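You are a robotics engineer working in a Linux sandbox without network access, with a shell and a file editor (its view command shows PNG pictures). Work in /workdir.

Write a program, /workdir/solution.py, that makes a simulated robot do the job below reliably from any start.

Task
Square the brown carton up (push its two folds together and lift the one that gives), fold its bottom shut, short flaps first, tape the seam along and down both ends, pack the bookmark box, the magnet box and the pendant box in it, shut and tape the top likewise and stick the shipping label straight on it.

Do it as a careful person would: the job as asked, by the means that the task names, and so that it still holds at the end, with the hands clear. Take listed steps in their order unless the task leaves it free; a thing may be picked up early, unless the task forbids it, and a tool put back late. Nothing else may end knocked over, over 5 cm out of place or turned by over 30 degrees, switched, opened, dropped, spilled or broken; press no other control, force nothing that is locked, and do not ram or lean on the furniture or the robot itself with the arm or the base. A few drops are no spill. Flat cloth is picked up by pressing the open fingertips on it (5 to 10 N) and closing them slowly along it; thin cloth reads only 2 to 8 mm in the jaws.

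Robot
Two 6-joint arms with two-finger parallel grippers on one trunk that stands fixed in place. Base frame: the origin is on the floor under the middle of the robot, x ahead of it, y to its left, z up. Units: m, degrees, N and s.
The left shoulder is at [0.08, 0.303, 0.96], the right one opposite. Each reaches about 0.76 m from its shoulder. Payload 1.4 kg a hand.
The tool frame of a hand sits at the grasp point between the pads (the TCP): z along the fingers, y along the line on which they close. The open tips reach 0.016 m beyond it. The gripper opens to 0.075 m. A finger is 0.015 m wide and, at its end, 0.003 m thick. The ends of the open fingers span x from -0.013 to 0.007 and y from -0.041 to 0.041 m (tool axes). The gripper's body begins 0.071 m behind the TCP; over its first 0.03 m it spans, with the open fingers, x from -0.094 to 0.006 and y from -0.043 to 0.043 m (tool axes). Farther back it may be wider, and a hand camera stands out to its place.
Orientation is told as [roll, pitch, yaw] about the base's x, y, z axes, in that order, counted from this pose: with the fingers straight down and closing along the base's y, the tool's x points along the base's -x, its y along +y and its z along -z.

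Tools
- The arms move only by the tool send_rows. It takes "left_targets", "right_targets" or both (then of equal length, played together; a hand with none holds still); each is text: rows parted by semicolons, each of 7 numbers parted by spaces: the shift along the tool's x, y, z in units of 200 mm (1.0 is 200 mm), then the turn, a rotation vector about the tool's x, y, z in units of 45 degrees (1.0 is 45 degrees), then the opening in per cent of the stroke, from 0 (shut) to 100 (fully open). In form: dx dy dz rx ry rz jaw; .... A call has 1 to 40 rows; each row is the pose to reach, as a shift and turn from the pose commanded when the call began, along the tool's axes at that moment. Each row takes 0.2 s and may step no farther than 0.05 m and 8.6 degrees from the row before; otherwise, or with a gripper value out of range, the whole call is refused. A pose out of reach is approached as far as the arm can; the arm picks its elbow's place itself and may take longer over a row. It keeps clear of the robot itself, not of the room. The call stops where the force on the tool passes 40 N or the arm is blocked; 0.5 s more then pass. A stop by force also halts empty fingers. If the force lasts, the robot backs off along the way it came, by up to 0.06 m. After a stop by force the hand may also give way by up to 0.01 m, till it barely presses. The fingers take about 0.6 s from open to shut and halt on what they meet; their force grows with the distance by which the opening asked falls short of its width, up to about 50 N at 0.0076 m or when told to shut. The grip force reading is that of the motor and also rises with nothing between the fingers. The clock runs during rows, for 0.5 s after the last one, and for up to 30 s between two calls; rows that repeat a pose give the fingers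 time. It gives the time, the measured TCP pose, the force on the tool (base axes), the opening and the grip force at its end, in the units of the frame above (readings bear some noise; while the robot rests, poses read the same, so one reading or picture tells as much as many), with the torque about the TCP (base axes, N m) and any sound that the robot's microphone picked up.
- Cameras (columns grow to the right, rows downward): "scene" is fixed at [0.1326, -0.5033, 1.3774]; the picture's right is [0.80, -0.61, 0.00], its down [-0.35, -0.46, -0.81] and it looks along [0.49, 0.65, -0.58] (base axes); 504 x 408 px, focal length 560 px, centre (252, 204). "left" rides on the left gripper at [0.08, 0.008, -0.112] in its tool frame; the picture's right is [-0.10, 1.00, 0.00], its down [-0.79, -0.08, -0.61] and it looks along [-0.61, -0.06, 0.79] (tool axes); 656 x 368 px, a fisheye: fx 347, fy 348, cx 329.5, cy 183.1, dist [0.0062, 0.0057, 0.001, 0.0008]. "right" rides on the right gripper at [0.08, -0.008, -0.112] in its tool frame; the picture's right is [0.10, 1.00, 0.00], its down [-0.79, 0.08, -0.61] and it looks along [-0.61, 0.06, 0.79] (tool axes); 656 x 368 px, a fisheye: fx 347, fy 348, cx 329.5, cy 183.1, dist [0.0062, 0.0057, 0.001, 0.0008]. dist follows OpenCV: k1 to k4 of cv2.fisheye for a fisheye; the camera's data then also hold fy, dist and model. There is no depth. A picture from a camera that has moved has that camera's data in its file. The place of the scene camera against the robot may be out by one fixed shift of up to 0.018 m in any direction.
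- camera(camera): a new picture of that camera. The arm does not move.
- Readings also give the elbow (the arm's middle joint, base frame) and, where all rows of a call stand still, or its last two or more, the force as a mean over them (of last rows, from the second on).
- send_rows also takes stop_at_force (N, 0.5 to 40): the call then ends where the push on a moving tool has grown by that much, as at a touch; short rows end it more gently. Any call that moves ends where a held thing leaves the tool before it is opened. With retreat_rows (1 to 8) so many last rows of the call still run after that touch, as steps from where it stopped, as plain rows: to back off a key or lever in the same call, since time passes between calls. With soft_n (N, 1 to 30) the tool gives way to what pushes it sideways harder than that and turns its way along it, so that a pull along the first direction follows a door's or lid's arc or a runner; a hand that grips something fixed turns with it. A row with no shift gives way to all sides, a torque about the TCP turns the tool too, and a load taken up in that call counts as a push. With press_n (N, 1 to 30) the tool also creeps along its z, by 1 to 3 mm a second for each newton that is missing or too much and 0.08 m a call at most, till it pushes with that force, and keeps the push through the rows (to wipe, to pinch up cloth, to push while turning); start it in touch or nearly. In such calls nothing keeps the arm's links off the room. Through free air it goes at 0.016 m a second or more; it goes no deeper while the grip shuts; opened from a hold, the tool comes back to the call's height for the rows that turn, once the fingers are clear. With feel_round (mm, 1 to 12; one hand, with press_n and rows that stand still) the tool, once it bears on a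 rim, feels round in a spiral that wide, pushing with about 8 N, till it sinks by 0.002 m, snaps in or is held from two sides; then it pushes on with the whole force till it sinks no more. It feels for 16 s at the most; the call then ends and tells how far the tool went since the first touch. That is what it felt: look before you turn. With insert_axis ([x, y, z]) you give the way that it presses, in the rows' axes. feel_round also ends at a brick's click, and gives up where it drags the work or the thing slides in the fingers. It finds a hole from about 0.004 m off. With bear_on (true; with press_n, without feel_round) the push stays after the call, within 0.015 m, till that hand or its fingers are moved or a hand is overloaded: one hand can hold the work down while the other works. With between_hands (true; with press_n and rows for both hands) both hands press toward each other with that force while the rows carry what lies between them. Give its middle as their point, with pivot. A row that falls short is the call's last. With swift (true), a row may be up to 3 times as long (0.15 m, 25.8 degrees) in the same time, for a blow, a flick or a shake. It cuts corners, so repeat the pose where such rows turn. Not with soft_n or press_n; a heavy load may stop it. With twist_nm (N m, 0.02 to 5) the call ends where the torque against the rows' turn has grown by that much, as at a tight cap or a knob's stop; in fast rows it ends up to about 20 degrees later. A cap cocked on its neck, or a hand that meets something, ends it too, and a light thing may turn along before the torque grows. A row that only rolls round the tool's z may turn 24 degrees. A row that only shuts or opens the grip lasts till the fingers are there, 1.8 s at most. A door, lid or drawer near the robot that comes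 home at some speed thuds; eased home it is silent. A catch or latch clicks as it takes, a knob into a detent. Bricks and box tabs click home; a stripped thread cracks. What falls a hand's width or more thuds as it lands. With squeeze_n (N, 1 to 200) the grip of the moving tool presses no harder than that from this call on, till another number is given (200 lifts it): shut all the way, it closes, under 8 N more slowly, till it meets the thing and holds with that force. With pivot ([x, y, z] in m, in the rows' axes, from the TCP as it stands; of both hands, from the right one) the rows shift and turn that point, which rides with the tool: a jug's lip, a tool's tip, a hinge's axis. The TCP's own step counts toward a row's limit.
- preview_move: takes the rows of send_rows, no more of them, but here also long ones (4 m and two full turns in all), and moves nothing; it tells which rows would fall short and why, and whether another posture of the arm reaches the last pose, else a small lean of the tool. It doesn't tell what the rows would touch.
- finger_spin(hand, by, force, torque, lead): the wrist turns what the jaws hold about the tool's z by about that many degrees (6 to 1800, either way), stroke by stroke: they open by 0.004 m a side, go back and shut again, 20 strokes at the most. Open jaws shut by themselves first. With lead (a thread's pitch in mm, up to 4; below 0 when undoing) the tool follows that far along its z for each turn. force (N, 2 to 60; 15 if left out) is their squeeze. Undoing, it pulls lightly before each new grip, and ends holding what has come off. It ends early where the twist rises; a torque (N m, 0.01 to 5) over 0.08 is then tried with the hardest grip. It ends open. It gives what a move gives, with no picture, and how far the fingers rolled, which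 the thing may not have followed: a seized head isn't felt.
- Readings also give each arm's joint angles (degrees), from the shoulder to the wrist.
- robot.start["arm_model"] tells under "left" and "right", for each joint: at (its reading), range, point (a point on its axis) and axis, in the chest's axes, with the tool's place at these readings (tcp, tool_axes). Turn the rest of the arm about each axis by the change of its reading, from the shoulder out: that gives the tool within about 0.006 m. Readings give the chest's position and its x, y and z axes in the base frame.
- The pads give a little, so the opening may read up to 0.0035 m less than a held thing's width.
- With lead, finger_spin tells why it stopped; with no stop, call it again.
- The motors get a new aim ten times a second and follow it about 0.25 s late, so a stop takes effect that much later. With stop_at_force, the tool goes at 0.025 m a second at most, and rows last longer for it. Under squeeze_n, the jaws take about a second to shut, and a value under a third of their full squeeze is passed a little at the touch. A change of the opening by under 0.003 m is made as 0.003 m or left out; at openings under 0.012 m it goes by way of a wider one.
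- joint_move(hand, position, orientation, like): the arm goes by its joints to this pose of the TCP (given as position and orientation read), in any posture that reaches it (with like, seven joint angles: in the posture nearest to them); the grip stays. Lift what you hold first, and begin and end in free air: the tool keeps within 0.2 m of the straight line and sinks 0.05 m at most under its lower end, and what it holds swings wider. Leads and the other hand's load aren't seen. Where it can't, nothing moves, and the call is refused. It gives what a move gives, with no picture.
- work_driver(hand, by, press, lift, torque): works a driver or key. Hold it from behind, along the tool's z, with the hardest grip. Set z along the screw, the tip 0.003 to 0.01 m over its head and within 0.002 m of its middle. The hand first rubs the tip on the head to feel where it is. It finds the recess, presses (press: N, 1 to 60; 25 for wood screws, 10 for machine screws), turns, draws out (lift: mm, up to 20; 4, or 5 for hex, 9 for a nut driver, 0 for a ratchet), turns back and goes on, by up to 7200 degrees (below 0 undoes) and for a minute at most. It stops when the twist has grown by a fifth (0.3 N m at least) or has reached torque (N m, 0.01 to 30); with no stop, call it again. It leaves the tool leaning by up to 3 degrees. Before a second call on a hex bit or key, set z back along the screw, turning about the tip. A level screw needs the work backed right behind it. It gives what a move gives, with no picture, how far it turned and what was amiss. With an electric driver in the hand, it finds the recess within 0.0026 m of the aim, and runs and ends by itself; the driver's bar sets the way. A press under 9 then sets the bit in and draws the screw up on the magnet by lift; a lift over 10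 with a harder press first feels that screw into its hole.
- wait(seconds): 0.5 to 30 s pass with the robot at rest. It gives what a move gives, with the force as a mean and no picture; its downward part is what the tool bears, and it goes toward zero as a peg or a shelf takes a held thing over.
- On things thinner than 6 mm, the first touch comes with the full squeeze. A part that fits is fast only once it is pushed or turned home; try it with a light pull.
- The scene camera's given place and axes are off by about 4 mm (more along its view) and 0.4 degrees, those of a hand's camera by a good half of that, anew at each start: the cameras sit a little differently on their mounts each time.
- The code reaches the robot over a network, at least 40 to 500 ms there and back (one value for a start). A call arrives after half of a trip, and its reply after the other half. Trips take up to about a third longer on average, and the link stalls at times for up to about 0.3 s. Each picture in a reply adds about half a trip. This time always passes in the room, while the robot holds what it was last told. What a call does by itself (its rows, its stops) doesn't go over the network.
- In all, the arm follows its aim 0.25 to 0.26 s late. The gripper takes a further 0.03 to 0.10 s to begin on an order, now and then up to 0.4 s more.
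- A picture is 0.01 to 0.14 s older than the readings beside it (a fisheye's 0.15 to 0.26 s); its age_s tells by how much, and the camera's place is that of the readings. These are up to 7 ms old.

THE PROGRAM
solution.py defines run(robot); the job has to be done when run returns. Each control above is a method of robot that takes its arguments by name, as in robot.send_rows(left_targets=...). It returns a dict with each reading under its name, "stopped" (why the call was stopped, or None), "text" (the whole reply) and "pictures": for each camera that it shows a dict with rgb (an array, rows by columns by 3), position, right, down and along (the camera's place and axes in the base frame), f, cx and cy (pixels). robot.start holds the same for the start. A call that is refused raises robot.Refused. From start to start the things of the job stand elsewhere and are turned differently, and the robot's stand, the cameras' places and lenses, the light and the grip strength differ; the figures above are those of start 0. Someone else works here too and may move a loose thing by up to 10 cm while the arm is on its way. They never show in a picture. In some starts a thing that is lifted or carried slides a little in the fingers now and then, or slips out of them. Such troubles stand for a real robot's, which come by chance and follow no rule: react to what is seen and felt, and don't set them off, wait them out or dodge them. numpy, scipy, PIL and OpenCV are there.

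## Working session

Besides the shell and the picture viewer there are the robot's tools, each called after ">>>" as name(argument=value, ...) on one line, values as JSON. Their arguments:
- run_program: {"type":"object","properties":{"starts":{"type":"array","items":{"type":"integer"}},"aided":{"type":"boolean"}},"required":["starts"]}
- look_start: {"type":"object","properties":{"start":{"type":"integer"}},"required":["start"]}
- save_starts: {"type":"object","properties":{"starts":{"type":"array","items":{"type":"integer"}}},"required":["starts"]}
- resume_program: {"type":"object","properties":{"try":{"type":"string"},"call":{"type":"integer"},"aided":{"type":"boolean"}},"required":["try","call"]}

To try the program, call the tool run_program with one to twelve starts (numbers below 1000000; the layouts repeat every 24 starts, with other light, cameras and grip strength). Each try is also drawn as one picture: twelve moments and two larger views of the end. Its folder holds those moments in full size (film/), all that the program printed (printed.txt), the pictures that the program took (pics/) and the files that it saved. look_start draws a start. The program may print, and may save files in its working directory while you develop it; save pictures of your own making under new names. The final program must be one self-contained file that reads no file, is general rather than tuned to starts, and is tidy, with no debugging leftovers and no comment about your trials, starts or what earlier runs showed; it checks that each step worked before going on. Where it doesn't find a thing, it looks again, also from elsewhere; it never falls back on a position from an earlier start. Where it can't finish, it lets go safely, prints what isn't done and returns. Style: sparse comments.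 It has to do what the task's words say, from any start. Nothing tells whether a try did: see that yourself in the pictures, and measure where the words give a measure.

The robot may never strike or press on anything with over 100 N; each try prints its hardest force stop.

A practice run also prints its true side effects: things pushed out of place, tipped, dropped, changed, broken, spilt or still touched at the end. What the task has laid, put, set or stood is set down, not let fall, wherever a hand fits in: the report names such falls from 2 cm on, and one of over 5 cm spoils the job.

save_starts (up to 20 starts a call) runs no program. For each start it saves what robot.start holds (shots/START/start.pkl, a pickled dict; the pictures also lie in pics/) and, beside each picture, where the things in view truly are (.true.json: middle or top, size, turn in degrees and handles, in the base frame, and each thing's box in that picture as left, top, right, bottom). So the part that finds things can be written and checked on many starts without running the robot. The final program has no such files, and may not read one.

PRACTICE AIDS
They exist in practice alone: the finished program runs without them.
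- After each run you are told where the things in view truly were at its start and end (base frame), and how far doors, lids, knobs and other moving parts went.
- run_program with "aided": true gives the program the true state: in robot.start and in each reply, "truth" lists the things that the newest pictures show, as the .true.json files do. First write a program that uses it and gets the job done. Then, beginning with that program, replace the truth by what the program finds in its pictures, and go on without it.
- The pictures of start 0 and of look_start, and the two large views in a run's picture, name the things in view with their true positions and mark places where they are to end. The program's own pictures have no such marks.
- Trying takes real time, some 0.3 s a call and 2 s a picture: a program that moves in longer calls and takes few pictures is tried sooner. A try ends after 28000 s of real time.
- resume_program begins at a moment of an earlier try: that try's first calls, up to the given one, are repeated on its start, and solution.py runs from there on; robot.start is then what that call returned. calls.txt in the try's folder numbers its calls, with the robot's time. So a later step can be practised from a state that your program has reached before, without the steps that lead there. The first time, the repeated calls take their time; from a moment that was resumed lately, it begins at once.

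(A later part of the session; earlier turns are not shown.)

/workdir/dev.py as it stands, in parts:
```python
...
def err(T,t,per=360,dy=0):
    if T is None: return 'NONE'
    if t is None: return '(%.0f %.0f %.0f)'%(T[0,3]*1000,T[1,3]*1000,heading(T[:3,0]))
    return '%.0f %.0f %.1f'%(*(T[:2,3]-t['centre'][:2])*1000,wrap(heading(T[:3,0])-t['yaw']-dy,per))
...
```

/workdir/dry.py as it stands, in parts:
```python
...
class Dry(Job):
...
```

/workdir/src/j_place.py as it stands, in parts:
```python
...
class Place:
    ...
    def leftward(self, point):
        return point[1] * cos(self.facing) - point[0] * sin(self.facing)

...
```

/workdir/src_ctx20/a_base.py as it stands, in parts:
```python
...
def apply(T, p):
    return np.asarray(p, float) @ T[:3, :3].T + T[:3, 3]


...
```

```bash
cd /workdir && sed -n 330,600p src/m_job.py; cat t97.py t94.py
```

```text
        for seconds in [20] + [30] * 8:
            if self.folded < 20:
                self.fold_short_flaps(form.height, seconds)
            C, last = self.carton, self.fold_long_flaps(form.height, holder)
            self.folded = max(self.folded, last)
            self.set_carton(C, (AJAR if self.folded > 78 else GAPING)[form])
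            self.measure(*HANDS)
            done = last > 78 and not self.astray(C)
            # The carton slides toward the hand whose flap gives first.
            holder = HANDS[int((inv(C) @ self.carton)[1, 3] > 0)] if self.folded > 45 else None
            if not done: print("   holder", holder, (inv(C) @ self.carton)[:2, 3])  # DEBUG
            if self.astray(self.station):
                self.settle()
            if done:
                return
        raise Failed("the flaps do not fold down")

    def tape_lies(self, found, hand, line, side, need):
        """Whether tape covers a line on the carton; looks more closely if the pictures at hand don't show it."""
        if any(tape_share(view, C, *line) > need for view, C in found):
            return True
        points, views = apply(self.carton, chain(*line[:2], 6)), []
        for _ in range(2):
            views += self.view_from(hand, points.mean(0), (0.24, 0.32), (55, 90) if side[2] else (25, 50),
                                    avoid=views, show=points, side=side)
            if views and tape_share(views[-1], self.carton, *line) > need:
                return True
        return False

    def tails_lie(self, found):
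        return all(self.tape_lies([(view, C)], view.name, tail_line(self.form, view.name), -inward(C, view.name), 0.6)
                   for view, C in found)

    def seam_lies(self, found, deck):
        return self.tape_lies(found, "right", seam_line(deck), EZ, 0.85)

    def seal(self, form):
        for attempt in range(6):
            if attempt or self.form is not form:
                self.tape(form)
            if self.form is form or self.seam_lies(self.settle(), form.height):
                self.set_carton(self.carton, form)
                found = self.settle()
                if self.seam_lies(found, form.height) and self.tails_lie(found):
                    return
            elif attempt % 2:
                self.shut(form)
        raise Failed("the tape does not stay on the seam")

    def turn_over(self):
        """Lift the carton off-centre twice: it swings onto its far side, and from there onto its bottom."""
        S, self.folded = self.station, 0.0
        for _ in range(6):
            if self.form is OPEN and self.feels_open():
                return self.settle()
            if self.form is OPEN:
                self.recognise(UPTURNED, LYING)
                self.measure(*HANDS)
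            C = self.carton
            if self.form is UPTURNED:
                self.hinge([(C, -0.052, 0.115, 25), (C, -0.047, 0.145, 25), (C, -0.037, 0.17, 25), (C, -0.027, 0.186, 25),
                            (S, 0.022, 0.186, 25), (S, 0.0255, 0.165, 25), (S, 0.0255, 0.134, 25), (S, 0.0255, 0.124, 25)], 6, 1.2)
            else:
                self.hinge([(C, 0.004, 0.076, 32), (C, 0.004, 0.1, 32), (C, 0.008, 0.115, 32), (C, 0.012, 0.132, 30),
                            (S, 0, 0.132, 18), (S, 0, 0.092, 18), (S, 0, 0.08, 18)], 6, 1.2)
            self.recognise(UPTURNED, LYING, OPEN)
            if self.form is not OPEN:
                self.measure(*HANDS)
        raise Failed("the carton does not turn over")

    def feels_open(self):
        """Whether the fingertips go in at the carton's top."""
        above, _, inside = [up(T, 0.02) for T in packing_way(self.carton, "bookmark", -7)[:3]]
        self.rest("left")
        self.travel("right", above, jaw=0.0)
        stop = self.rig.move(right=inside, speed=0.05, options={"stop_at_force": 9})
        st(self.rig, "feel", ["right"])  # DEBUG
        went_in = not stop and self.rig.at["right"][2, 3] < inside[2, 3] + 0.015
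        self.rig.move(right=above)
        return went_in

    def recognise(self, *forms):
        """Tell from its outline and its tape which way up the carton stands near its station."""
        half = np.max([form.half for form in forms], 0) + (0.012, 0.03, 0.005)

        def guess(form):
            fits = [find_carton(view, form, near) for view in views]
            # Bottom up and upright have one outline; bottom up has to show its tape.
            merit = 10 * math.log(outline_cover(views, form, near)) - 0.25 * (form is UPTURNED)
            for view, (C, _, share) in zip(views, fits):
                merit += share + (0.5 * tape_share(view, C, *tail_line(form, view.name), 1.14) if form in TAILS else 0)
            print("   merit", round(merit, 2))  # DEBUG
            return merit, blend(fits[0][0], fits[1][0], 0.5), form

        found = self.station
        for _ in range(2):
            self.carton = near = found
            self.form, self.bulk = forms[0], ((0, 0, half[2]), half)
            views = [self.view_carton(h, lambda views: views[-1]) for h in ("right", "left")]
            _, found, form = highest(map(guess, forms))
            if gap(near, found)[0] < 0.04:
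                break
        self.set_carton(found, form)
        report(self)  # DEBUG

    def label_grasp(self, C):
        """The hand and the grasp that can peel the label off and lay it on a carton at C, and with how much room."""
        blocks = self.blocks("label", "carton") + [Block(up(C, SHUT.half[2]), SHUT.half + 0.003)]

        def score(option):
            hand, grasp = option
            return min(self.slack(hand, peeling(self.label, *grasp), blocks, LABEL_JAW),
                       self.slack(hand, laying(C, hand, *grasp[:2]), self.blocks("carton")))

        return first_good([(hand, (side, twist, pitch, roll)) for hand in HANDS for twist in (0, -12, 12, -24, 24) for side in (-1, 1)
                           for pitch, roll in ((30, 0), (30, 8), (30, -8), (24, 0))], score, 0.01)

    def take_label(self):
        """Peel the label off its feeder; returns the hand and its poses for laying it."""
        rig, first = self.rig, None
        for _ in range(5):
            old, (looker, grasp) = self.label, self.label_grasp(self.carton)[0]
            self.rest(other(looker))
            self.label = self.seek(lambda views: find_label(views, old[:3, 3]), "label", looker, apply(old, (0, 0, FEEDER_TOP)),
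                                   distances=(0.2, 0.26), near=up(peeling(old, *grasp)[2], 0.06))
            (hand, grasp), value = self.label_grasp(self.carton)
            if gap(old, self.label)[0] > 0.025 or value < -0.004 or hand != looker:
                continue
            self.travel(hand, peeling(self.label, *grasp)[0], jaw=LABEL_JAW)
            close = fit_label([self.snapshot(hand)], self.label)
            print("   label", (hand, grasp), value, None if close is None else (inv(self.label) @ close)[:3, 3])  # DEBUG
            if close is None or gap(close, self.label)[0] > 0.02:
                continue
            # A label that is part way out droops, and is gripped deeper.
            first = close if first is None else first
            way = peeling(close @ pose(EX * np.clip((inv(close) @ first)[0, 3] / 2, 0, 0.02)), *grasp)
            rig.move(speed=0.04, hold=2, **{hand: way[1:3]})
            rig.play({hand: [(way[2], max(0.0, LABEL_JAW - 0.004 * k)) for k in range(1, 14)]}, squeeze_n=200)
            st(rig, "shut", [hand]); self.snapshot(hand)  # DEBUG
            rig.move(speed=0.04, **{hand: way[3:]})
            if fit_label([self.snapshot(hand)], close, (12, 8, 5, 3)) is None:
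                return hand, laying(self.carton, hand, *grasp[:2])
        raise Failed("the label cannot be taken")

    def lay_label(self):
        rig, C, (hand, way) = self.rig, self.carton, self.take_label()
        helper = other(hand)
        pitch = first_good(range(8, 49, 8), lambda p: room(helper, *[dabbing(C, helper, p, x, y, 0.07) for x in (-0.04, 0.14)
                                                                     for y in (-0.02, 0.02)]), 4)[0]

        def dabs(*keys):
            return {helper: [dabbing(C, helper, pitch, *key) for key in keys]}

        self.travel(helper, dabbing(C, helper, pitch, 0.14, 0, 0.07), jaw=0.0)
        self.load[hand] = np.array([(x, 0, z, 0.025) for x in (-0.02, 0.02) for z in (0.03, 0.07, 0.1)])
        self.travel(hand, way[0])
        self.load[hand] = None
        rig.move(speed=0.03, hold=2, **{hand: way[1:4]})
        rig.move(speed=0.05, hold=2, **dabs((0.03, 0, 0.025), (0.03, 0, 0.003), (0.03, 0, 0, 5)))
        rig.release(hand, 0.008)
        rig.move(speed=0.04, **{hand: way[4:]})
        self.rest(hand)
        spots = ((0, 0), (-0.04, 0.02), (-0.04, -0.02), (0, -0.02), (0.042, -0.02), (0.042, 0.02), (0, 0.02))
        keys = [(*spot, *press) for spot in spots for press in ((0.008, 0), (0, 6), (0, 6), (0.008, 0))]
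        rig.move(speed=0.05, **dabs((0.03, 0, 0.01), *keys, (0.08, 0, 0.06)))

    def label_place(self):
        """Where the carton leaves the left hand room for the label."""
        blocks = self.blocks("carton")
        rim = np.array([(x, y, 0.03, 0.001) for x in np.linspace(-HALF_L, HALF_L, 9) for y in np.linspace(-HALF_W, HALF_W, 7)])

        def score(C):
            hands = [self.slack(h, [on_end(C, h, 0, 0.085, 20, off=0.03)], blocks) for h in HANDS]
            need = 1.0 if C is self.carton else min(beside(placed(C, rim), blocks), self.on_table(placed(C, rim)) + 0.025, *hands)
            return min(need, self.label_grasp(C)[1]) if need > 0 else -0.5

        moves = sorted(itertools.product((0, 0.04, 0.08, 0.11, 0.14), (0, 0.03, -0.03), (0, 10, -10, 20, -20)),
                       key=lambda m: math.hypot(m[0], m[1], m[2] * 0.003))
        return first_good([self.carton] + [self.station @ flat_pose(*m, 0) for m in moves], score, 0.012)[0]

    def stick_label(self):
        for _ in range(3):
            place = self.label_place()
            if place is not self.carton:
                self.station = place
                self.settle()
            hand = self.label_grasp(self.carton)[0][0]
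            self.rest(other(hand))
            self.measure(hand)
            self.lay_label()
            self.rest("left")
            middle, views = apply(self.carton, LABEL_PLACE), []
            for _ in range(2):
                views += self.view_from("right", middle, elevations=(65, 90), avoid=views)
                if views and white_at(views[-1], middle):
                    return
        raise Failed("the label does not stay on the carton")

    def recover(self):
        """Find the thing that has slipped from the fingers."""
        if self.carried:
            hand, name = self.carried[:2]
            self.lost = hand, name, self.rig.at[hand][:3, 3] * (1, 1, 0) + EZ * TABLE
            self.load[hand], self.carried = None, None
        hand, name, below = self.lost
        self.back_off()
        self.rest(other(hand))
        if name == "gun":
            self.gun = self.hunt(find_gun, "tape gun", below)
        elif not (self.form is OPEN and self.lies_inside(name)):
            self.boxes[name] = self.hunt(lambda views: find_box(views, name), name + " box", below)
        self.lost = None

    def regroup(self):
        self.let_go()
        if self.form is not None:
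            self.measure(*HANDS)

    def attempt(self, step):
        """Do a step; after a slip or a failure, sort things out and take it up again."""
        remedy, slips = None, []
        while True:
            try:
                if remedy:
                    remedy()
                return step()
            except Failed as reason:
                print("  SLIPPED" if isinstance(reason, Slipped) else "  Failed", reason, self.carried and self.carried[1], self.rig.at["right"][:3, 3])  # DEBUG
                slips.append(isinstance(reason, Slipped) and self.carried is not None)
                remedy = self.recover if slips[-1] or self.lost else self.regroup
                if len(slips) > 6 or slips.count(False) > 2 or self.station is None:
                    raise

    def let_go(self):
        self.back_off()
        if self.carried and self.carried[1] == "gun":
            self.put_gun(self.carried[2])
        elif self.carried:
            self.set_down(*self.carried)
        self.rest("right", "left")

    def steps(self):
        yield "finding the things", self.survey
        yield "making room", self.make_room
        yield "squaring the carton up", self.square
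        yield "standing it bottom up", self.stand_up
        yield "shutting its bottom", lambda: self.shut(UPTURNED)
        yield "taping its bottom", lambda: self.seal(UPTURNED)
        yield "turning it over", self.turn_over
        for name in BOXES:
            yield f"packing the {name} box", lambda name=name: self.pack(name)
        yield "shutting its top", lambda: (self.settle(), self.shut(SHUT))
        yield "taping its top", lambda: self.seal(SHUT)
        yield "putting the tape gun back", lambda: self.turn_gun(self.gun_home)
        yield "sticking the label on", self.stick_label
        yield "clearing the hands", lambda: self.rest("right", "left")


def run(robot):
    job = Job(robot)
    steps = list(job.steps())
    try:
        while steps:
            job.attempt(steps[0][1])
            steps.pop(0)
    except Exception as reason:
        print(f"Stopped: {reason}. Not done: {', '.join(name for name, _ in steps)}.")
        try:
            job.let_go()
        except Exception as reason:
            print(f"The hands are not clear: {reason}.")
from dry import *
def st1(n):
    with contextlib.redirect_stdout(io.StringIO()):
        j=Dry(n); t=time.time()
        try: j.choose_station()
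        except Failed: pass
    body = np.array([(x, y, 0.02, 0.001) for x in np.linspace(-HALF_L, HALF_L, 7) for y in np.linspace(-HALF_W, HALF_W, 5)])
    return f"{n}:{err(j.station,None)} e{j.on_table(placed(j.station,body))*1000:.0f} f{j.far_room(j.station,0.179):.0f} s{stretch(j.station,'left'):.1f}"
with Pool(2) as p: print(' | '.join(p.map(st1,range(24))))
from dry import *
with contextlib.redirect_stdout(io.StringIO()): j=Dry(22)
fixed=j.blocks("carton","gun",*BOXES)
body = np.array([(x, y, 0.02, 0.001) for x in np.linspace(-HALF_L, HALF_L, 7) for y in np.linspace(-HALF_W, HALF_W, 5)])
def prim(C):
    o={}
    sl=lambda h,P:j.slack(h,P,fixed)
    for h in HANDS:
        o['sf'+h[0]]=sl(h,[on_short_flap(C,h,d,a,off=off) for d in (0.179,0.106) for a,off in((0,0.025),(90,0),(160,0))])
        o['lf'+h[0]]=sl(h,[on_long_flap(C,h,d,a,off=off) for d in (0.179,0.106) for a,off in((0,0.015),(90,0))]+[over_long_flap(C,h,0.179)])
        o['end'+h[0]]=min(max(sl(h,[on_end(C,h,a,z,p,off=0.025)]) for p in (4,20,36)) for a,z in ((0,0.076),(0,0.19),(-0.05,0.115),(0.025,0.124)))
    o['astr']=sl('left',[astride(C,z) for z in (0.106,0.26)])
    o['pack']=room('right',*packing_way(C,'bookmark',-7),*packing_way(C,'magnet',-7))*0.002
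    o['tape']=sl('right',[taping(C,a,d+z,l) for d in (0.179,0.106) for a,z,l in ((END+0.04,-0.04,0),(END,0.012,0),(0,0.012,0),(-0.09,0.012,70),(-0.14,-0.05,70),(-0.05,0.105,14))])
    o['gun']=min(beside(placed(rolling(C,a,0.05,l),GUN_BALLS),fixed) for a,l in ((-0.126,80),(END+0.04,0)))
    return o
res=[]
for x in np.arange(0.38,0.55,0.01):
  for y in np.arange(-0.32,-0.1,0.01):
    for yaw in (-85,-89,-97,-105,-113):
        C=flat_pose(x,y,yaw); t=j.on_table(placed(C,body)); b=beside(placed(C,body),fixed)
        if t<-0.03 or b<0.015 or t>0.035: continue
        o=prim(C); res.append((min(o.values()),x,y,yaw,t,b,o))
res.sort(key=lambda r:-min(r[0],r[4]+0.04))
for r in res[:14]: print('%.0f x%.2f y%.2f %d edge %.0f free %.0f'%(r[0]*1000,*r[1:4],r[4]*1000,r[5]*1000),' '.join(f'{k}{v*1000:.0f}' for k,v in r[6].items()))
print(' '.join(f'{k}{v*1000:.0f}' for k,v in prim(flat_pose(0.43,-0.13,-89)).items()))
```

```bash
cd /workdir && cat dry.py; cat src/l_gun.py
```

```text
# kinematic dry run of the whole job without vision: finds Python errors and planning failures
from dev import *
import dev, io, contextlib
from multiprocessing import Pool
L=pickle.load(open('layouts.pkl','rb'))
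def synth(n):
    r=np.random.default_rng(n); ok=[k for k in range(24) if k!=22]; e=L[r.choice(ok)]['edge'][0,3]
    def one(get,turn):
        while True:
            l=L[r.choice(ok)]; T=get(l)
            if T is not None: return flat_pose(T[0,3]-l['edge'][0,3]+e+r.normal(0,0.01),T[1,3]+r.normal(0,0.015),heading(T[:3,0])+r.normal(0,turn))
    def pts(b): return placed(b.T,np.array([(x,y,0,0) for x in np.linspace(-1,1,15) for y in np.linspace(-1,1,15)])*(*b.half,0))
    tall=lambda b:Block(b.T,(*b.half[:2],1))
    while True:
        l=dict(carton=one(lambda l:l['carton'],5),label=one(lambda l:l['label'],4),gun=one(lambda l:l['gun'],4),boxes={k:one(lambda l:l['boxes'][k],200) for k in BOXES})
        G=[[Block(l['carton']@pose(FLAT_BULK[0]),FLAT_BULK[1])],[lying(l['label']@pose((0.015,0,0)),(0.14,0.1,0.07))],gun_blocks(l['gun'])]+[[lying(T,BOXES[k][1])] for k,T in l['boxes'].items()]
        if all(beside(pts(a),map(tall,B))>0.015 for A in G for B in G if A is not B for a in A) and all(pts(a)[:,0].min()>e-0.03*(A is G[0]) for A in G for a in A) and max(T[0,3] for T in [l['label'],*l['boxes'].values()])<0.73: break
    l['edge']=flat_pose(e,apply(l['carton'],(0.075,0,0))[1],0); return l
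class Bot:
    def __init__(s,n):
        s.start=pickle.load(open(f'shots/{n%24}/start.pkl','rb')); s.n=0; s.t=0; s.width=0; s.hold=set()
        s.T={h:arm_frames(h,vec(4-MIRROR[h]*45*(n==22),0,92,68,90,0))[-1] for h in HANDS}; s.o=dict.fromkeys(HANDS,0.0); s.start=dict(s.start,**s.reply())
    def reply(s):
        r={'stopped':None,'text':'','t':s.t,'heard':'rip'}
        for h in HANDS: r.update({h+'_position':s.T[h][:3,3],h+'_orientation':to_rpy(s.T[h][:3,:3]),h+'_opening':s.o[h],h+'_force':[0,0,0]})
        return r
    def wait(s,seconds): s.t+=seconds; s.n+=1; return s.reply()
    def send_rows(s,**k):
        s.n+=1; rows=0
        for h in HANDS:
            if h+'_targets' in k:
                R=k[h+'_targets'].split(';'); rows=len(R); x=np.array(R[-1].split(),float); assert rows<=40
                s.T[h]=s.T[h]@pose(x[:3]*0.2,expm(np.radians(x[3:6]*45))); want=x[6]*0.00075
                if want>0: s.o[h]=want; s.hold.discard(h)
                elif rows==7 and len(set(r.strip() for r in R))==1 and 'squeeze_n' in k: s.o[h]=s.width; s.hold.add(h)
                elif h not in s.hold: s.o[h]=0
        s.t+=rows*0.2+0.9; return s.reply()
class V:
    def __init__(s,T,name): s.T=T; s.name=name
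class Dry(Job):
    def __init__(s,n):
        Job.__init__(s,Bot(n)); l=L[n] if n<24 else synth(n); s.rig.look=lambda c,d=None:V(s.rig.at.get(c,np.eye(4))@pose(CAMERA),c)
        s.boxes=dict(l['boxes']); s.label=l['label']; s.carton=l['carton']; s.set_edge(l['edge'])
        s.gun=l['gun'] if l['gun'] is not None else flat_pose(s.edge[0,3]+0.24,min(-0.4,apply(s.carton,(0.26,0,0))[1]-0.12),0); s.widen()
    def survey(s): pass
    def seek(s,finder,name,hand,target,views=(),**w):
        if not views and not s.view_from(hand,target,**w): print('NOVIEW',name,hand)
        if name=='carton': return (V(None,hand),s.carton,0.0)
        if name.endswith(' box'): s.rig.robot.width=BOXES[name[:-4]][1][1]; return s.boxes[name[:-4]]
        s.rig.robot.width={'tape gun':0.0218,'label':0.0003}.get(name,0)
        return {'tape gun':s.gun,'label':s.label,'flat carton':s.carton}.get(name,True)
    def feel_table(s,poses): return both(lambda h:(0,0))
    def recognise(s,*f):
        s.carton=s.station; s.view_carton('right',None); s.view_carton('left',None); s.set_carton(s.station,TALL if TALL in f else LYING if s.form is UPTURNED else OPEN)
    def tape_lies(s,*a): return True
    def lies_inside(s,name): s.view_from("right", apply(s.carton,(0,0,0.05)), (0.3, 0.36), (72, 90), show=apply(s.carton, INSIDE)); return True
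    def meet_wall(s,a,h,l,f): s.roll((a,h,l,f,0 if a>0 else 180)); return a
    def roll(s,*k): Job.roll(s,*k); s.k=k[-1]; return True
    def roller(s): return vec(s.k[0],0,s.k[1]) if hasattr(s,'k') else np.zeros(3)
dev.box_field=lambda *a:None; dev.coverage=lambda *a:(lambda p:0); dev.white_at=lambda *a:True; dev.report=lambda j:None; dev.find_flat=lambda v:None
_k=[0]
def _fl(v,T,*r): return None if r else T
dev.fit_label=_fl
def one(n):
    buf=io.StringIO(); t=time.time(); res='ok'
    with contextlib.redirect_stdout(buf):
        j=Dry(n)
        try:
            for name,step in j.steps(): print('STEP',name); j.attempt(step)
            res+=' D %s'%err(j.bending,None)
        except Failed as e: res=f'FAILED in {name}: {e} '+' '.join(f.name for f in traceback.extract_tb(e.__traceback__)[2:])
        except Exception: res=' '.join(f'{f.name}:{f.lineno}' for f in traceback.extract_tb(sys.exc_info()[2])[2:])+' '+repr(sys.exc_info()[1])
    odd=[];step=''
    for l in buf.getvalue().splitlines():
        if l.startswith('STEP'): step=l[5:14]
        elif 'slid' in l: res+=' slid %.0f %.0f'%(lambda g:(g[0]*1000,g[1]))(eval(l.split('slid')[1].split(')')[0]+')'))
        elif 'label (' in l: res+=' '+l.split('label')[1].split('|')[0]
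        elif 'OUT OF' in l or 'NOVIEW' in l or 'trouble' in l: odd.append(step+':'+l)
    return f'{n:2d} cpu {time.time()-t:.0f} sim {j.rig.robot.t:.0f} calls {j.rig.robot.n} {res}'+(f'\n     {len(odd)} odd: {odd[0]} .. {odd[-1]}' if odd else '')
if __name__=='__main__':
  with Pool(2) as p:
    for s in p.imap(one,[int(a) for a in sys.argv[1:]] or range(24)): print(s,flush=True)
# ---------------------------------------------------------------- the tape gun

GUN_JAW = 0.05
END, TAIL = HALF_L + 0.008, 0.052


class Gun(Boxes):
    def gun_spot(self, keep_out):
        """A place and a turn in which the gun can be set down with one grasp and taken with the other."""
        blocks, home = self.blocks("gun"), flat_pose(*self.gun_home[:2, 3], self.facing)
        spots = [home @ flat_pose(x, y, yaw, 0) for x in np.arange(-0.2, 0.081, 0.02)
                 for y in np.arange(-0.12, 0.061, 0.02) for yaw in range(40, 111, 7)]

        def score(G):
            balls, moved = placed(G, GUN_BALLS), np.abs(apply(inv(home), G[:3, 3]))
            holds = [up(G @ grasp, z) for grasp in (TURNING, WORKING) for z in (0, 0.08)]
            need = min(room("right", *holds) * 0.002, beside(balls, blocks + keep_out), self.on_table(balls[6:]) - 0.029, 0.022)
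            return need - moved @ (0.01, 0.03, 0)

        G, value = first_good(spots, score, 1)
        if value < 0:
            raise Failed("there is no room to turn the tape gun")
        return G

    def locate_gun(self, H):
        self.gun = self.inspect(find_gun, self.gun, "tape gun", "right", H, apply(self.gun, (-0.04, -0.01, 0.045)), STROKE,
                                apply(self.gun, np.vstack(GUN_RED)))

    def can_grasp(self, G, grasp):
        return G[2, 2] > 0.9 and self.slack("right", [G @ grasp, up(G @ grasp, 0.06)], self.blocks("gun"), GUN_JAW) > 0.004

    def take_gun(self, grasp):
        """Tells whether the gun is in the hand, which then stands a little above its place."""
        rig = self.rig
        self.locate_gun(self.gun @ grasp)
        G = self.gun
        if not self.can_grasp(G, grasp):
            return False
        self.travel("right", up(G @ grasp, 0.06), jaw=GUN_JAW)
        if not rig.move(right=up(G @ grasp, 0.002), speed=0.05, hold=1, options=GENTLY):
            if 0.017 < rig.grip("right", 200) < 0.026:
                self.gun, self.carried = None, ("right", "gun", G, grasp)
                rig.look("right")  # DEBUG
                self.load["right"] = placed(inv(grasp), GUN_BALLS)
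                rig.move(right=[bearing_gun(up(G, z), grasp) for z in (0.003, 0.04)], speed=0.05, hold=1)
                return True
        rig.release("right", GUN_JAW)
        rig.move(right=up(G @ grasp, 0.08))
        return False

    def put_gun(self, G):
        rig, grasp = self.rig, self.carried[-1]
        self.travel("right", bearing_gun(up(G, 0.04), grasp))
        rig.move(right=[bearing_gun(up(G, 0.002), grasp), up(G @ grasp, 0.002)], speed=0.04, hold=1)
        rig.release("right", GUN_JAW)
        self.gun, self.load["right"], self.carried = G, None, None
        rig.move(right=up(rig.cmd["right"], 0.08))

    def turn_gun(self, G):
        """Bring the gun to this pose on the table, in stages if no one grasp does it, and see that it lies there."""
        def stage(now):
            turn = wrap(heading(now[:3, 0]) - heading(G[:3, 0]))
            holds = [grasp for grasp in GUN_GRASPS if self.can_grasp(now, grasp)]
            goals = [G @ flat_pose(0, 0, turn * s, 0) for s in (0, 0.25, 0.5, 0.75)]
            return next(((goal, grasp) for goal in goals for grasp in holds if self.can_grasp(goal, grasp)), None)

        def handy(S, share=1.0, turns=(0,)):
            there, now, goal = (self.leftward(T[:3, 3]) for T in (S, self.gun, G))
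            return (self.on_table(S[:3, 3]) > 0.08 and there > min(now, goal) - 0.01 and stage(S)
                    and all(stage(blend(self.gun, S, share) @ flat_pose(0, 0, a, 0)) for a in turns))

        for _ in range(10):
            if self.gun[2, 2] < 0.9:
                self.locate_gun(by_handle(self.gun_turned, 0, 1, 0))
                if self.gun[2, 2] < -0.9:
                    self.right_gun()
                elif self.gun[2, 2] < 0.9 and not self.draw_gun_in():
                    self.tip_gun()
                continue
            off, plan = gap(self.gun, G), stage(self.gun)
            if off[0] < 0.02 and off[1] < 7:
                return
            if plan is None:
                self.drag_gun(lambda S: handy(S, 0.65, (-12, 12)), lambda S: gap(S, G)[0] < off[0] - 0.08, handy)
            elif self.take_gun(plan[1]):
                self.put_gun(plan[0])
                self.locate_gun(self.gun @ plan[1])
        raise Failed("the tape gun cannot be moved")

    def drag_gun(self, *tests):
        face = OVERTURNED if self.gun[2, 2] < 0 else np.eye(4)
        before, balls = self.gun @ face, placed(face, GUN_BALLS)
        plan = next(filter(None, (self.drag_plan(before, HUB, balls, self.blocks("gun"), test) for test in tests)), None)
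        if plan is None:
            raise Failed("the tape gun lies out of reach")
        hand, press, goal = plan
        self.locate_gun(before @ press)
        if np.all(np.less(gap(before, self.gun @ face), (0.02, 20))):
            self.drag(self.gun @ face, goal, {hand: press}, 11)
            self.gun = goal @ face
            self.locate_gun(goal @ press)

    def plan_righting(self):
        """The hand's poses for lifting the overturned gun and for laying it down, and the place for that."""
        G, blocks, middle = self.gun, self.blocks("gun"), apply(self.station, (0.3, -0.05, 0))
        goals = [flat_pose(*middle[:2] + (x, y), yaw) for yaw in sorted(range(-120, 240, 30), key=lambda yaw: abs(yaw - 50))
                 for x in (0.1, 0.05, 0.15, 0) for y in (0, -0.05, 0.05, -0.1)]
        goals = [S for S in goals if min(beside(placed(S, GUN_BALLS), blocks), self.on_table(placed(S, GUN_BALLS[6:])) - 0.03) > 0.02]

        def fits(way):
            return self.slack("right", [up(T, z) for T in way for z in (0, 0.04)], blocks, GUN_JAW) > 0.006

        tilts = (0, 25, -25, 50, -50)
        for turn, pull, low, high, side in itertools.product((0, -35, 35, -70, 70), (0, 0.5, 1), tilts, tilts, (1, -1)):
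            A, B = by_handle(G, 0, side, low), by_handle(G @ flat_pose(0, 0, turn, 0), 90, side, high)
            B[:2, 3] = A[:2, 3] + pull * (middle - A[:3, 3])[:2]
            rising = [A, up(blend(A, B, 0.4), 0.08), B]
            for S, last in itertools.product(goals, (0, 25, -25)) if fits(rising) else ():
                sinking = [by_handle(S, angle, -side, tilt) for angle, tilt in np.linspace((60, 30 - high), (0, last), 5)]
                if fits(sinking):
                    print("   righting", err(G, None), err(S, None), pull, low, high, side, last)  # DEBUG
                    return rising, sinking, S
        return None

    def right_gun(self):
        """Lift the overturned gun loosely by its handle's end, so that it swings nose down, and lay it on its other side."""
        plan, far = self.plan_righting(), gap(self.gun @ OVERTURNED, self.posture("right"))[0]
        if plan is None:
            return self.drag_gun(lambda S: self.on_table(S[:3, 3]) > 0.08 and gap(S, self.posture("right"))[0] < far - 0.04)
        rig, (rising, sinking, goal) = self.rig, plan
        self.travel("right", up(rising[0], 0.05), jaw=GUN_JAW)
        if not rig.move(right=rising[0], speed=0.05, hold=1, options=GENTLY) and 0.017 < rig.grip("right", 9) < 0.026:
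            grasp = inv(upended(goal, 60)) @ sinking[0]
            self.gun, self.carried, self.load["right"] = None, ("right", "gun", goal, grasp), placed(inv(grasp), GUN_BALLS)
            rig.move(right=rising[1:] + [up(rising[-1], 0.04)], speed=0.05, hold=5)
            rig.grip("right", 200)
            self.travel("right", bearing_gun(up(upended(goal, 60), 0.04), grasp))
            rig.move(right=sinking[0], speed=0.04)
            rig.grip("right", 9)
            rig.move(right=sinking[1:], speed=0.05, hold=1)
            self.gun, self.carried, self.load["right"] = goal, None, None
        rig.release("right", GUN_JAW)
        rig.move(right=up(rig.cmd["right"], 0.05))
        self.locate_gun(rig.cmd["right"])

    def draw_gun_in(self):
        """If the gun stands on its edge near the table's rim, take it across its roll and draw it in; tells whether it did."""
        rig, G, blocks = self.rig, self.gun, self.blocks("gun")
        hub = apply(G, (*HUB[:2], 0.029))
        shift = apply(self.edge, np.maximum(apply(inv(self.edge), hub), (0.18, -0.47, 0))) - hub
        holds = [tip_at(hub, aim(-EZ, side * np.cross(EZ, G[:3, 2])) @ rot(EY, tilt)) for tilt in (0, 25, -25, 45, -45) for side in (1, -1)]
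        T, value = first_good(holds, lambda T: self.slack("right", [up(T, 0.07), T, shifted(T, shift)], blocks, STROKE), 0.015)
        if norm(shift) < 0.06 or value < 0 or beside(placed(shifted(G, shift), GUN_BALLS), blocks) < 0:
            return False
        self.travel("right", up(T, 0.07), jaw=STROKE)
        if not rig.move(right=T, speed=0.04, hold=1, options=GENTLY) and rig.grip("right", 12) > 0.04:
            self.gun, self.carried = None, ("right", "gun", G, inv(G) @ T)
            rig.move(right=shifted(T, shift), speed=0.04)
            self.gun, self.carried = shifted(G, shift), None
        rig.release("right", STROKE)
        rig.move(right=up(rig.cmd["right"], 0.07), speed=0.05)
        return True

    def tip_gun(self):
        """Lay the gun that stands on its edge onto its plate, or onto its hub if only that side is free."""
        G, blocks = self.gun, self.blocks("gun")

        def way(side, hand, bearing, tilt, face):
            point, push = apply(G, (*HUB[:2], 0.029 + 0.024 * side)) + EZ * 0.04, -side * G[:3, 2]
            R = pressing(point, bearing, tilt, face)[:3, :3]
            keys = ((-0.03, 0.05), (-0.03, -0.02), (-0.014, -0.02), (0.035, 0.015), (0.08, 0.015), (0.08, 0.05))
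            return [tip_at(point + push * s + EZ * z, R) for s, z in keys]

        def score(option):
            fallen = placed(G, GUN_BALLS) * (1, 1, 0, 1) + (*(-0.07 * option[0] * G[:2, 2]), TABLE + 0.029, 0)
            poses = way(*option)
            return min(beside(fallen, blocks) + 0.01, self.on_table(fallen[6:]), self.slack(option[1], poses, blocks),
                       self.slack(option[1], poses[:2], gun_blocks(G)))

        option, value = first_good(list(itertools.product((1, -1), ("right", "left"), range(0, 360, 30), (10, 35, 55), (1, -1))), score, 0.01)
        print("   tipping", option, value)  # DEBUG
        if value < -0.02:
            raise Failed("the tape gun stands out of reach")
        hand, poses = option[1], way(*option)
        self.rest(other(hand))
        self.travel(hand, poses[0], jaw=0.0)
        self.rig.move(speed=0.04, **{hand: poses[1:]})
        self.gun = self.hunt(find_gun, "tape gun", apply(poses[-2], TIP) - EZ * 0.06)

    def hold_gun(self):
        for _ in range(4):
            if not self.can_grasp(self.gun, WORKING):
                self.turn_gun(self.gun_turned)
            if self.take_gun(WORKING):
                return
        raise Failed("the tape gun cannot be taken")

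    def steadying_for(self, C, deck):
        """The gun's lean for the left end wall, and two poses for the left hand clear of it: one waiting, one holding."""
        sweeps, blocks = {}, self.blocks("carton")
        for lean in (56, 62, 68, 74, 80, 86):
            guns = [rolling(C, a, deck + z, lean) for a, z in ((-0.1, 0.012), (-0.13, 0), (-0.125, -TAIL), (-0.14, -TAIL))]
            body = np.vstack([placed(G, GUN_BALLS) for G in guns])
            if min(self.slack("right", [G @ WORKING for G in guns], blocks, 0.022), beside(body, blocks)) > 0.006:
                sweeps[lean] = np.vstack([body] + [arm_balls("right", self.rig.corrected("right", G @ WORKING, -1), 0.022) for G in guns])
        if not sweeps:
            raise Failed("the tape gun does not reach the carton's left end")
        top, dice = [Block(up(C, deck / 2), (0.114, 0.079, deck / 2))], np.random.default_rng(0)
        low, high = vec(-0.06, -0.055, -70, 35, -120), vec(0.05, -0.03, 20, 80, 60)

        def score(style):
            poses = [steadying(C, deck + z, style) for z in (0, 0.025)]
            worst = min(room("left", *poses) * 0.001 - 0.01, beside(arm_balls("left", poses[0], 0), top) - 0.004)
            if worst < 0:
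                return worst - 0.1, 0
            balls = arm_balls("left", self.rig.corrected("left", up(poses[0], 0.01), -1), 0)
            return max((min(apart(balls, sweep), 0.05) - 0.0003 * abs(lean - 68), lean) for lean, sweep in sweeps.items())

        style = max(dice.uniform(low, high, (200, 5)), key=score)
        best = score(style)
        for size in np.geomspace(0.1, 0.02, 150):
            trial = np.clip(style + (high - low) * dice.normal(0, size, 5), low, high)
            style, best = max((style, best), (trial, score(trial)), key=lambda pair: pair[1])
        print("   steadying", best, style)  # DEBUG
        if best[0] < 0.003:
            raise Failed("the left hand cannot steady the carton")
        waits = [self.posture("left", a, b, 85, 55) for a in (10, 0, -8, -15) for b in (-10, -25)]
        aside = first_good(waits, lambda T: self.slack("left", [T], blocks, partner=sweeps[best[1]]), 0.04)[0]
        return best[1], aside, style

    def roller(self):
        return apply(inv(self.carton) @ self.rig.at["right"] @ inv(WORKING), ROLLER)

    def roll(self, *keys):
        """Lead the gun through keys of taping(); tells whether that ran out tape in one piece."""
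        rig, rig.heard = self.rig, ""
        stop = rig.move(right=[taping(self.carton, *key) for key in keys], speed=0.04, turn=20, hold=1)
        print("     roll", (self.roller() * 1000).round(), (rig.force("right") + EZ * 4.7) @ self.carton[:3, :3], rig.heard)  # DEBUG
        return not stop and "rip" in rig.heard and "snap" not in rig.heard

    def meet_wall(self, along, height, lean, force):
        """Press the roller on an end wall; returns where it meets it."""
        for _ in range(3):
            self.roll((along, height, lean, force, 0 if along > 0 else 180))
            before, along = along, self.roller()[0]
            if abs(along - before) < 0.004:
                break
        return along

    def first_half(self, deck, C):
        """Up the right end wall and along the seam, while the left hand keeps the flaps down."""
        rig, axle = self.rig, deck + 0.012
        self.travel("right", taping(C, END + 0.04, deck - TAIL + 0.01, 0))
        self.travel("left", astride(C, deck + 0.08), jaw=STROKE)
        self.snapshot("left")  # DEBUG
        rig.move(left=astride(C, deck + 0.02), speed=0.05)
        rig.move(left=[astride(C, deck + 0.005), astride(C, deck, 13)], speed=0.04, hold=1, jaw=0.044)
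        self.snapshot("left"); self.rig.look("right"); print("    ", true_roller(self))  # DEBUG
        for across in (-0.007, -0.023, 0.009, -0.037, 0.023):
            self.carton = C @ pose((0, across, 0))
            self.roll((END + 0.012, deck - TAIL, 0))
            wall = self.meet_wall(END, deck - TAIL, 0, 6)
            good = self.roll((wall, deck - 0.03, 0, 6.5, 0))
            print("    ", true_roller(self))  # DEBUG
            if good:
                break
        self.carton = C @ pose((wall - END, across, 0))
        good = good and self.roll((END, deck - 0.005, 0, 6, 0), (END - 0.002, axle + 0.002, 0, 4.5, 15), (0.1, axle + 0.002, 0, 5, 70))
        if good and self.roller()[0] > 0.104:
            self.roll((0.106, axle + 0.016, 0), (0.098, axle + 0.012, 0), (0.098, axle, 0, 5))
        good = (good and self.roller()[0] < 0.105 and self.roll((0.09, axle, 0, 9), (0.01, axle, 0, 10))
                and abs(self.roller()[2] - axle + 0.004) < 0.016)
        print("    ", true_roller(self))  # DEBUG
        if not good:
            along, _, height = self.roller()
            self.roll((along + 0.012, height + 0.005, 0), (along + 0.02, deck + 0.1, 0))
        rig.move(left=[astride(C, deck + 0.005), astride(C, deck + 0.05, along=-0.11)], speed=0.08)
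        return good

    def second_half(self, deck, C, lean, aside, style):
        """On along the seam and down the left end wall, where the left hand steadies the carton."""
        rig, axle = self.rig, deck + 0.012
        self.bulk = ((0, 0, deck / 2), (HALF_L, HALF_W, deck / 2))
        self.travel("left", aside, jaw=0.0)
        good = self.roll((-0.04, axle, lean * 0.15, 9), (-0.075, axle, lean * 0.5, 8), (-0.09, axle, lean, 7))
        if good:
            level = min(deck, self.roller()[2] - 0.008)
            self.travel("left", steadying(C, deck + 0.025, style))
            rig.move(left=[steadying(C, deck + 0.002, style), steadying(C, deck, style, 12)], speed=0.04, hold=1)
            for wide in (0.008, 0.018):
                self.roll((-0.11, axle, lean, 6), (-END - wide, level + 0.007, lean, 4), (-END - wide / 2, level - 0.013, lean, 2, 180))
                wall = self.meet_wall(-END, level - 0.017, lean, 5)
                if self.roller()[2] < level - 0.003:
                    break
            good = self.roller()[2] < level - 0.003 and self.roll((wall, level - TAIL, lean, 5.5, 180))
            self.roll((wall - 0.016, self.roller()[2], lean))
            rig.move(left=[steadying(C, deck + 0.002, style), steadying(C, deck + 0.018, style)], speed=0.06)
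            self.travel("left", aside)
        self.roll((-0.138, max(self.roller()[2], deck - 0.01), lean), (-0.128, deck + 0.03, lean * 0.8),
                  (-0.1, deck + 0.075, lean * 0.5), (-0.05, deck + 0.105, lean * 0.2))
        return good

    def tape(self, form):
        """One strip from wall to wall, torn off as the gun leaves; the carton takes the form only if that is whole."""
        self.hold_gun()
        C, deck = self.carton, form.height
        self.measure("left")
        if gap(C, self.carton)[0] < 0.02 and gap(C, self.carton)[1] < 7:
            self.carton = C
            plan = self.steadying_for(C, deck)
            good = self.first_half(deck, C) and self.second_half(deck, C, *plan)
            self.rig.look("scene"); print("   taped", good, angles())  # DEBUG
            self.set_carton(self.carton, form if good else AJAR[form])
        self.put_gun(self.gun_turned)
```

```bash
cd /workdir && cat > t98.py <<'E'
from dry import *
for n in range(24):
    with contextlib.redirect_stdout(io.StringIO()): j=Dry(n)
    print(n,'wall %.2f gun %.2f label %.2f carton %.2f'%(j.wall,j.leftward(j.gun[:3,3]),j.leftward(j.label[:3,3]),j.leftward(apply(j.carton,(0.075,0,0)))), 'boxes',[round(j.leftward(T[:3,3]),2) for T in j.boxes.values()])
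with contextlib.redirect_stdout(io.StringIO()): j=Dry(22)
print(err(j.edge,None),err(j.carton,None),err(j.gun,None),err(j.label,None),{k:err(T,None) for k,T in j.boxes.items()})
E
python3 t98.py; python3 t94.py
```

```text
0 wall 0.57 gun -0.40 label 0.32 carton 0.10 boxes [np.float64(0.34), np.float64(0.45), np.float64(0.14)]
1 wall 0.49 gun -0.43 label 0.13 carton -0.15 boxes [np.float64(0.34), np.float64(0.15), np.float64(-0.07)]
2 wall 0.41 gun -0.48 label 0.11 carton -0.17 boxes [np.float64(0.24), np.float64(0.14), np.float64(0.08)]
3 wall 0.41 gun -0.41 label 0.08 carton -0.11 boxes [np.float64(0.22), np.float64(0.17), np.float64(-0.18)]
4 wall 0.41 gun -0.39 label 0.19 carton -0.15 boxes [np.float64(0.23), np.float64(0.14), np.float64(0.11)]
5 wall 0.45 gun -0.40 label 0.24 carton -0.03 boxes [np.float64(0.31), np.float64(0.26), np.float64(0.12)]
6 wall 0.41 gun -0.46 label 0.21 carton -0.08 boxes [np.float64(0.23), np.float64(0.26), np.float64(-0.07)]
7 wall 0.41 gun -0.40 label 0.27 carton -0.11 boxes [np.float64(0.22), np.float64(0.17), np.float64(0.08)]
8 wall 0.41 gun -0.51 label 0.09 carton -0.18 boxes [np.float64(0.17), np.float64(0.14), np.float64(-0.11)]
9 wall 0.41 gun -0.52 label 0.11 carton -0.24 boxes [np.float64(0.16), np.float64(0.07), np.float64(-0.16)]
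10 wall 0.41 gun -0.48 label 0.23 carton -0.18 boxes [np.float64(0.25), np.float64(0.1), np.float64(-0.09)]
11 wall 0.41 gun -0.47 label 0.16 carton -0.13 boxes [np.float64(0.18), np.float64(0.24), np.float64(-0.1)]
12 wall 0.43 gun -0.41 label 0.21 carton -0.08 boxes [np.float64(0.16), np.float64(0.28), np.float64(0.32)]
13 wall 0.41 gun -0.48 label 0.14 carton -0.24 boxes [np.float64(0.03), np.float64(0.14), np.float64(-0.02)]
14 wall 0.41 gun -0.47 label 0.09 carton -0.17 boxes [np.float64(0.26), np.float64(0.1), np.float64(-0.23)]
15 wall 0.41 gun -0.42 label 0.18 carton -0.17 boxes [np.float64(0.18), np.float64(0.18), np.float64(0.01)]
16 wall 0.41 gun -0.42 label 0.13 carton -0.13 boxes [np.float64(0.2), np.float64(0.18), np.float64(-0.13)]
17 wall 0.41 gun -0.47 label 0.10 carton -0.20 boxes [np.float64(0.26), np.float64(0.13), np.float64(0.12)]
18 wall 0.41 gun -0.48 label 0.19 carton -0.17 boxes [np.float64(0.17), np.float64(0.2), np.float64(0.07)]
19 wall 0.41 gun -0.44 label 0.21 carton -0.08 boxes [np.float64(0.22), np.float64(0.24), np.float64(0.11)]
20 wall 0.46 gun -0.41 label 0.21 carton -0.08 boxes [np.float64(0.32), np.float64(0.18), np.float64(0.27)]
21 wall 0.41 gun -0.53 label 0.17 carton -0.14 boxes [np.float64(0.16), np.float64(0.15), np.float64(-0.16)]
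22 wall 0.41 gun -0.42 label 0.21 carton -0.08 boxes [np.float64(0.31), np.float64(0.21), np.float64(-0.04)]
23 wall 0.41 gun -0.52 label 0.12 carton -0.21 boxes [np.float64(0.14), np.float64(0.13), np.float64(-0.09)]
(200 -317 -44) (375 -382 -135) (119 -707 -43) (633 -336 -45) {'bookmark': '(544 -112 131)', 'magnet': '(453 -155 74)', 'pendant': '(489 -544 -113)'}
7 x0.41 y-0.26 -89 edge -24 free 78 sfl24 lfl13 endl52 sfr20 lfr55 endr55 astr48 pack67 tape12 gun7
7 x0.43 y-0.25 -85 edge -18 free 48 sfl18 lfl11 endl52 sfr13 lfr52 endr52 astr48 pack68 tape10 gun7
6 x0.40 y-0.27 -89 edge -24 free 87 sfl17 lfl7 endl52 sfr17 lfr56 endr55 astr47 pack68 tape6 gun21
4 x0.42 y-0.25 -85 edge -25 free 58 sfl28 lfl24 endl53 sfr14 lfr53 endr53 astr48 pack68 tape4 gun14
4 x0.42 y-0.26 -85 edge -18 free 59 sfl11 lfl6 endl52 sfr11 lfr53 endr52 astr47 pack69 tape4 gun21
-0 x0.43 y-0.24 -85 edge -25 free 49 sfl33 lfl27 endl53 sfr16 lfr52 endr53 astr48 pack67 tape10 gun-0
-0 x0.39 y-0.28 -89 edge -25 free 96 sfl8 lfl-0 endl52 sfr15 lfr56 endr55 astr47 pack69 tape1 gun36
-1 x0.41 y-0.26 -85 edge -25 free 69 sfl22 lfl19 endl53 sfr12 lfr54 endr53 astr48 pack69 tape-1 gun28
-2 x0.41 y-0.27 -85 edge -18 free 72 sfl2 lfl-1 endl52 sfr9 lfr54 endr52 astr47 pack67 tape-2 gun35
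-4 x0.42 y-0.26 -89 edge -17 free 68 sfl14 lfl-4 endl51 sfr19 lfr54 endr54 astr47 pack67 tape18 gun0
-7 x0.42 y-0.25 -89 edge -24 free 66 sfl29 lfl17 endl52 sfr23 lfr54 endr55 astr48 pack66 tape19 gun-7
-7 x0.44 y-0.24 -85 edge -18 free 39 sfl24 lfl15 endl52 sfr15 lfr51 endr52 astr48 pack66 tape17 gun-7
-7 x0.44 y-0.25 -85 edge -11 free 38 sfl6 lfl-7 endl52 sfr11 lfr51 endr52 astr47 pack67 tape16 gun-0
-8 x0.38 y-0.28 -97 edge -27 free 114 sfl20 lfl-8 endl51 sfr28 lfr58 endr45 astr42 pack65 tape24 gun5
sfl3 lfl44 endl-19 sfr56 lfr54 endr58 astr33 pack51 tape-54 gun-99
```

```bash
cd /workdir && grep -n "def find_table_edge" -A32 src/g_things.py; grep -n "def " src/f_fit.py src/g_things.py src/c_cam.py; ls t9*.py; cat t96.py
```

```text
214:def find_table_edge(views, flat, guess):
215-    """A pose on the table's front edge with x pointing onto the table."""
216-    centre = apply(flat, (0.075, 0, 0))
217-    image, seen, cells = level_map(views, [v.field("floor") for v in views], TABLE, centre - 0.45, centre + 0.45)
218-    points, floor = cells[seen > 0] - centre, image[seen > 0] > 0.4
219-    best = (0, None)
220-    for yaw in np.arange(-70, 71, 2.0):
221-        rows = np.round(points @ vec(cos(yaw), sin(yaw), 0) / GRID).astype(int) + 200
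222-        count = np.bincount(rows, floor, 400)
223-        step = np.convolve(count, [-1] * 4 + [1] * 4, "same")
224-        if step.max() > best[0]:
225-            best = (step.max(), flat_pose(*centre[:2], yaw) @ pose(((step.argmax() - 200.5) * GRID, 0, 0)))
226-    return best[1] if best[0] > 60 else guess
227-
228-
229-class Form:
230-    """A state of the opened carton: its outline, its tube's axis and where its walls lie on that."""
231-
232-    def __init__(self, half_width, height, axis, walls, gable=0.0, gape=0.016, limp=False):
233-        self.height, self.across, self.limp = height, 3 - axis, limp
234-        self.half = vec(HALF_L, half_width, (height + gable) / 2)
235-        edges = cuboid((-HALF_L, -half_width, 0), (HALF_L, half_width, height))
236-        on_walls = (edges[:, axis] > walls[0]) & (edges[:, axis] < walls[1])
237-        self.edges = edges[(edges[:, 3 + axis] == 0) & (edges[:, 2] < height - gable + 0.001) | on_walls]
238-        ridges = [(x, y, height + gable) for x in (-0.11, 0, 0.11) for y in (-gape, gape)]
239-        self.hull = np.vstack([edges[::4, :3], ridges])
240-
241-    def placed(self, T, x):
242-        """The frame after a shift (mm), a turn and a shear (degrees), and a lift (mm)."""
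243-        shear = np.eye(4)
244-        shear[0, self.across], shear[self.across, self.across] = sin(x[3] * self.limp), cos(x[3] * self.limp)
245-        return slid(T, x[[0, 1, 2, 4]]) @ shear
246-
src/f_fit.py:6:def level_map(views, fields, z, low, high):
src/f_fit.py:19:def search(views, colour, z, stencil, size, yaws, near=None, spread=0.0, gaps=1, unseen=0.4):
src/f_fit.py:40:def rectangle(x, y, half, rim=0.016):
src/f_fit.py:45:def coverage(view, field, shrink):
src/f_fit.py:49:    def score(points):
src/f_fit.py:57:def climb(score, x, moves):
src/f_fit.py:69:def strand(a, b, *normals, step=0.006):
src/f_fit.py:76:def cuboid(low, high, step=0.006):
src/f_fit.py:89:def circle(centre, radius):
src/f_fit.py:94:def trace(view, field, edges, T, reach, eye=None, groove=False):
src/f_fit.py:121:def misfit(view, marks, T, eye=None):
src/f_fit.py:125:def slid(T, x):
src/f_fit.py:130:def refine(views, fields, edges, T, reaches=(14, 8, 4, 3), rise=False):
src/g_things.py:11:def flat_edges():
src/g_things.py:27:def around(T, spread, step):
src/g_things.py:31:def sharpest(views, point, count=3):
src/g_things.py:35:    def merit(view):
src/g_things.py:42:def pixels(view, T, length):
src/g_things.py:46:def spot_flat(views, near=None, spread=0.0):
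src/g_things.py:54:def find_flat(views):
src/g_things.py:61:def box_field(view, colour, T):
src/g_things.py:71:def find_box(views, name, near=None, spread=0.14):
src/g_things.py:95:def box_area(view, name, C):
src/g_things.py:103:def disc(x, y, radius, *levels):
src/g_things.py:121:def red_share(views, points):
src/g_things.py:125:def spot_gun(views, near, yaws):
src/g_things.py:127:    def stencil(x, y):
src/g_things.py:140:def gun_painter(view):
src/g_things.py:145:    def paint(G):
src/g_things.py:158:def find_gun(views, near=None):
src/g_things.py:171:    def merit(G):
src/g_things.py:174:    def fitted(rest, T):
src/g_things.py:190:def find_label(views, near=None, spread=0.14):
src/g_things.py:192:    def stencil(x, y):
src/g_things.py:200:def fit_label(views, T, reaches=(30, 20, 10, 6, 3)):
src/g_things.py:208:def white_at(view, point, size=0.02):
src/g_things.py:214:def find_table_edge(views, flat, guess):
src/g_things.py:232:    def __init__(self, half_width, height, axis, walls, gable=0.0, gape=0.016, limp=False):
src/g_things.py:241:    def placed(self, T, x):
src/g_things.py:258:def tail_line(form, hand):
src/g_things.py:264:def seam_line(deck):
src/g_things.py:268:def find_carton(view, form, near, yaws=(0,)):
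src/g_things.py:274:    def overlap(x):
src/g_things.py:277:    def settle_on_edges(first):
src/g_things.py:291:def outline_cover(views, form, near):
src/g_things.py:297:def tape_share(view, C, a, b, across, contrast=1.25):
src/c_cam.py:7:def sample(image, uv, outside=0.0):
src/c_cam.py:13:def filled(image, size):
src/c_cam.py:21:    def __init__(self, data, cast=None):
src/c_cam.py:32:    def balance(self, cast):
src/c_cam.py:47:    def field(self, colour, close=0):
src/c_cam.py:59:    def hide_balls(self, balls):
src/c_cam.py:65:    def hide_hull(self, points):
src/c_cam.py:72:    def bend(self, t):
src/c_cam.py:76:    def project(self, P, T=None):
t9.py
t90.py
t91.py
t92.py
t93.py
t94.py
t95.py
t96.py
t97.py
t98.py
from dry import *
C=flat_pose(0.46,-0.20,-89)
def sf(C,deck,angle,off,pitch,more):
    hand='left'
    n, radius = inward(C, hand), np.interp(angle, (105, 135, 160), (0.057, 0.044, 0.036))
    R = end_axes(C, hand, np.interp(angle, (0, 60, 110, 140), (30, 25, 14, 3))+more, pitch)
    return on_flap(hand, apply(C, (0, -0.012, deck - 0.0065)) - n * 0.11, n, angle, radius, R, 0, off)
def sf2(C,deck,angle,off,pitch,more,roll):
    hand='left'
    n, radius = inward(C, hand), np.interp(angle, (105, 135, 160), (0.057, 0.044, 0.036))
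    R = end_axes(C, hand, np.interp(angle, (0, 60, 110, 140), (30, 25, 14, 3))+more, pitch)@rot(EZ,roll)
    return on_flap(hand, apply(C, (0, -0.012, deck - 0.0065)) - n * 0.11, n, angle, radius, R, 0, off)
for C in (flat_pose(0.43,-0.13,-89),flat_pose(0.46,-0.20,-89),flat_pose(0.45,-0.20,-80)):
  print(err(C,None))
  for pitch in (20,28,36):
    for more in (0,8):
      print(pitch,more,[round(room('left',sf(C,d,a,off,pitch,more))) for d in (0.179,0.106) for a,off in((0,0.025),(60,0),(90,0),(120,0),(155,0))])
  T=sf(C,0.179,120,0,20,0); print(solve_arm('left',T)[0].round(), (inv(C)@T)[:3,:3].round(2))
  for yaw in (0,15,30):
    for slope in (45,38):
      def ast(height):
        a=rot(EZ,yaw)@C[:3,0]
        return tip_at(apply(C,(-0.07,0,height)),aim(a*cos(slope)-EZ*sin(slope),-a),(0.007,0,0.016))
      print('ast',yaw,slope,[(round(room('left',ast(z))),solve_arm('left',ast(z))[0].round()) for z in (0.106,0.26)])
```

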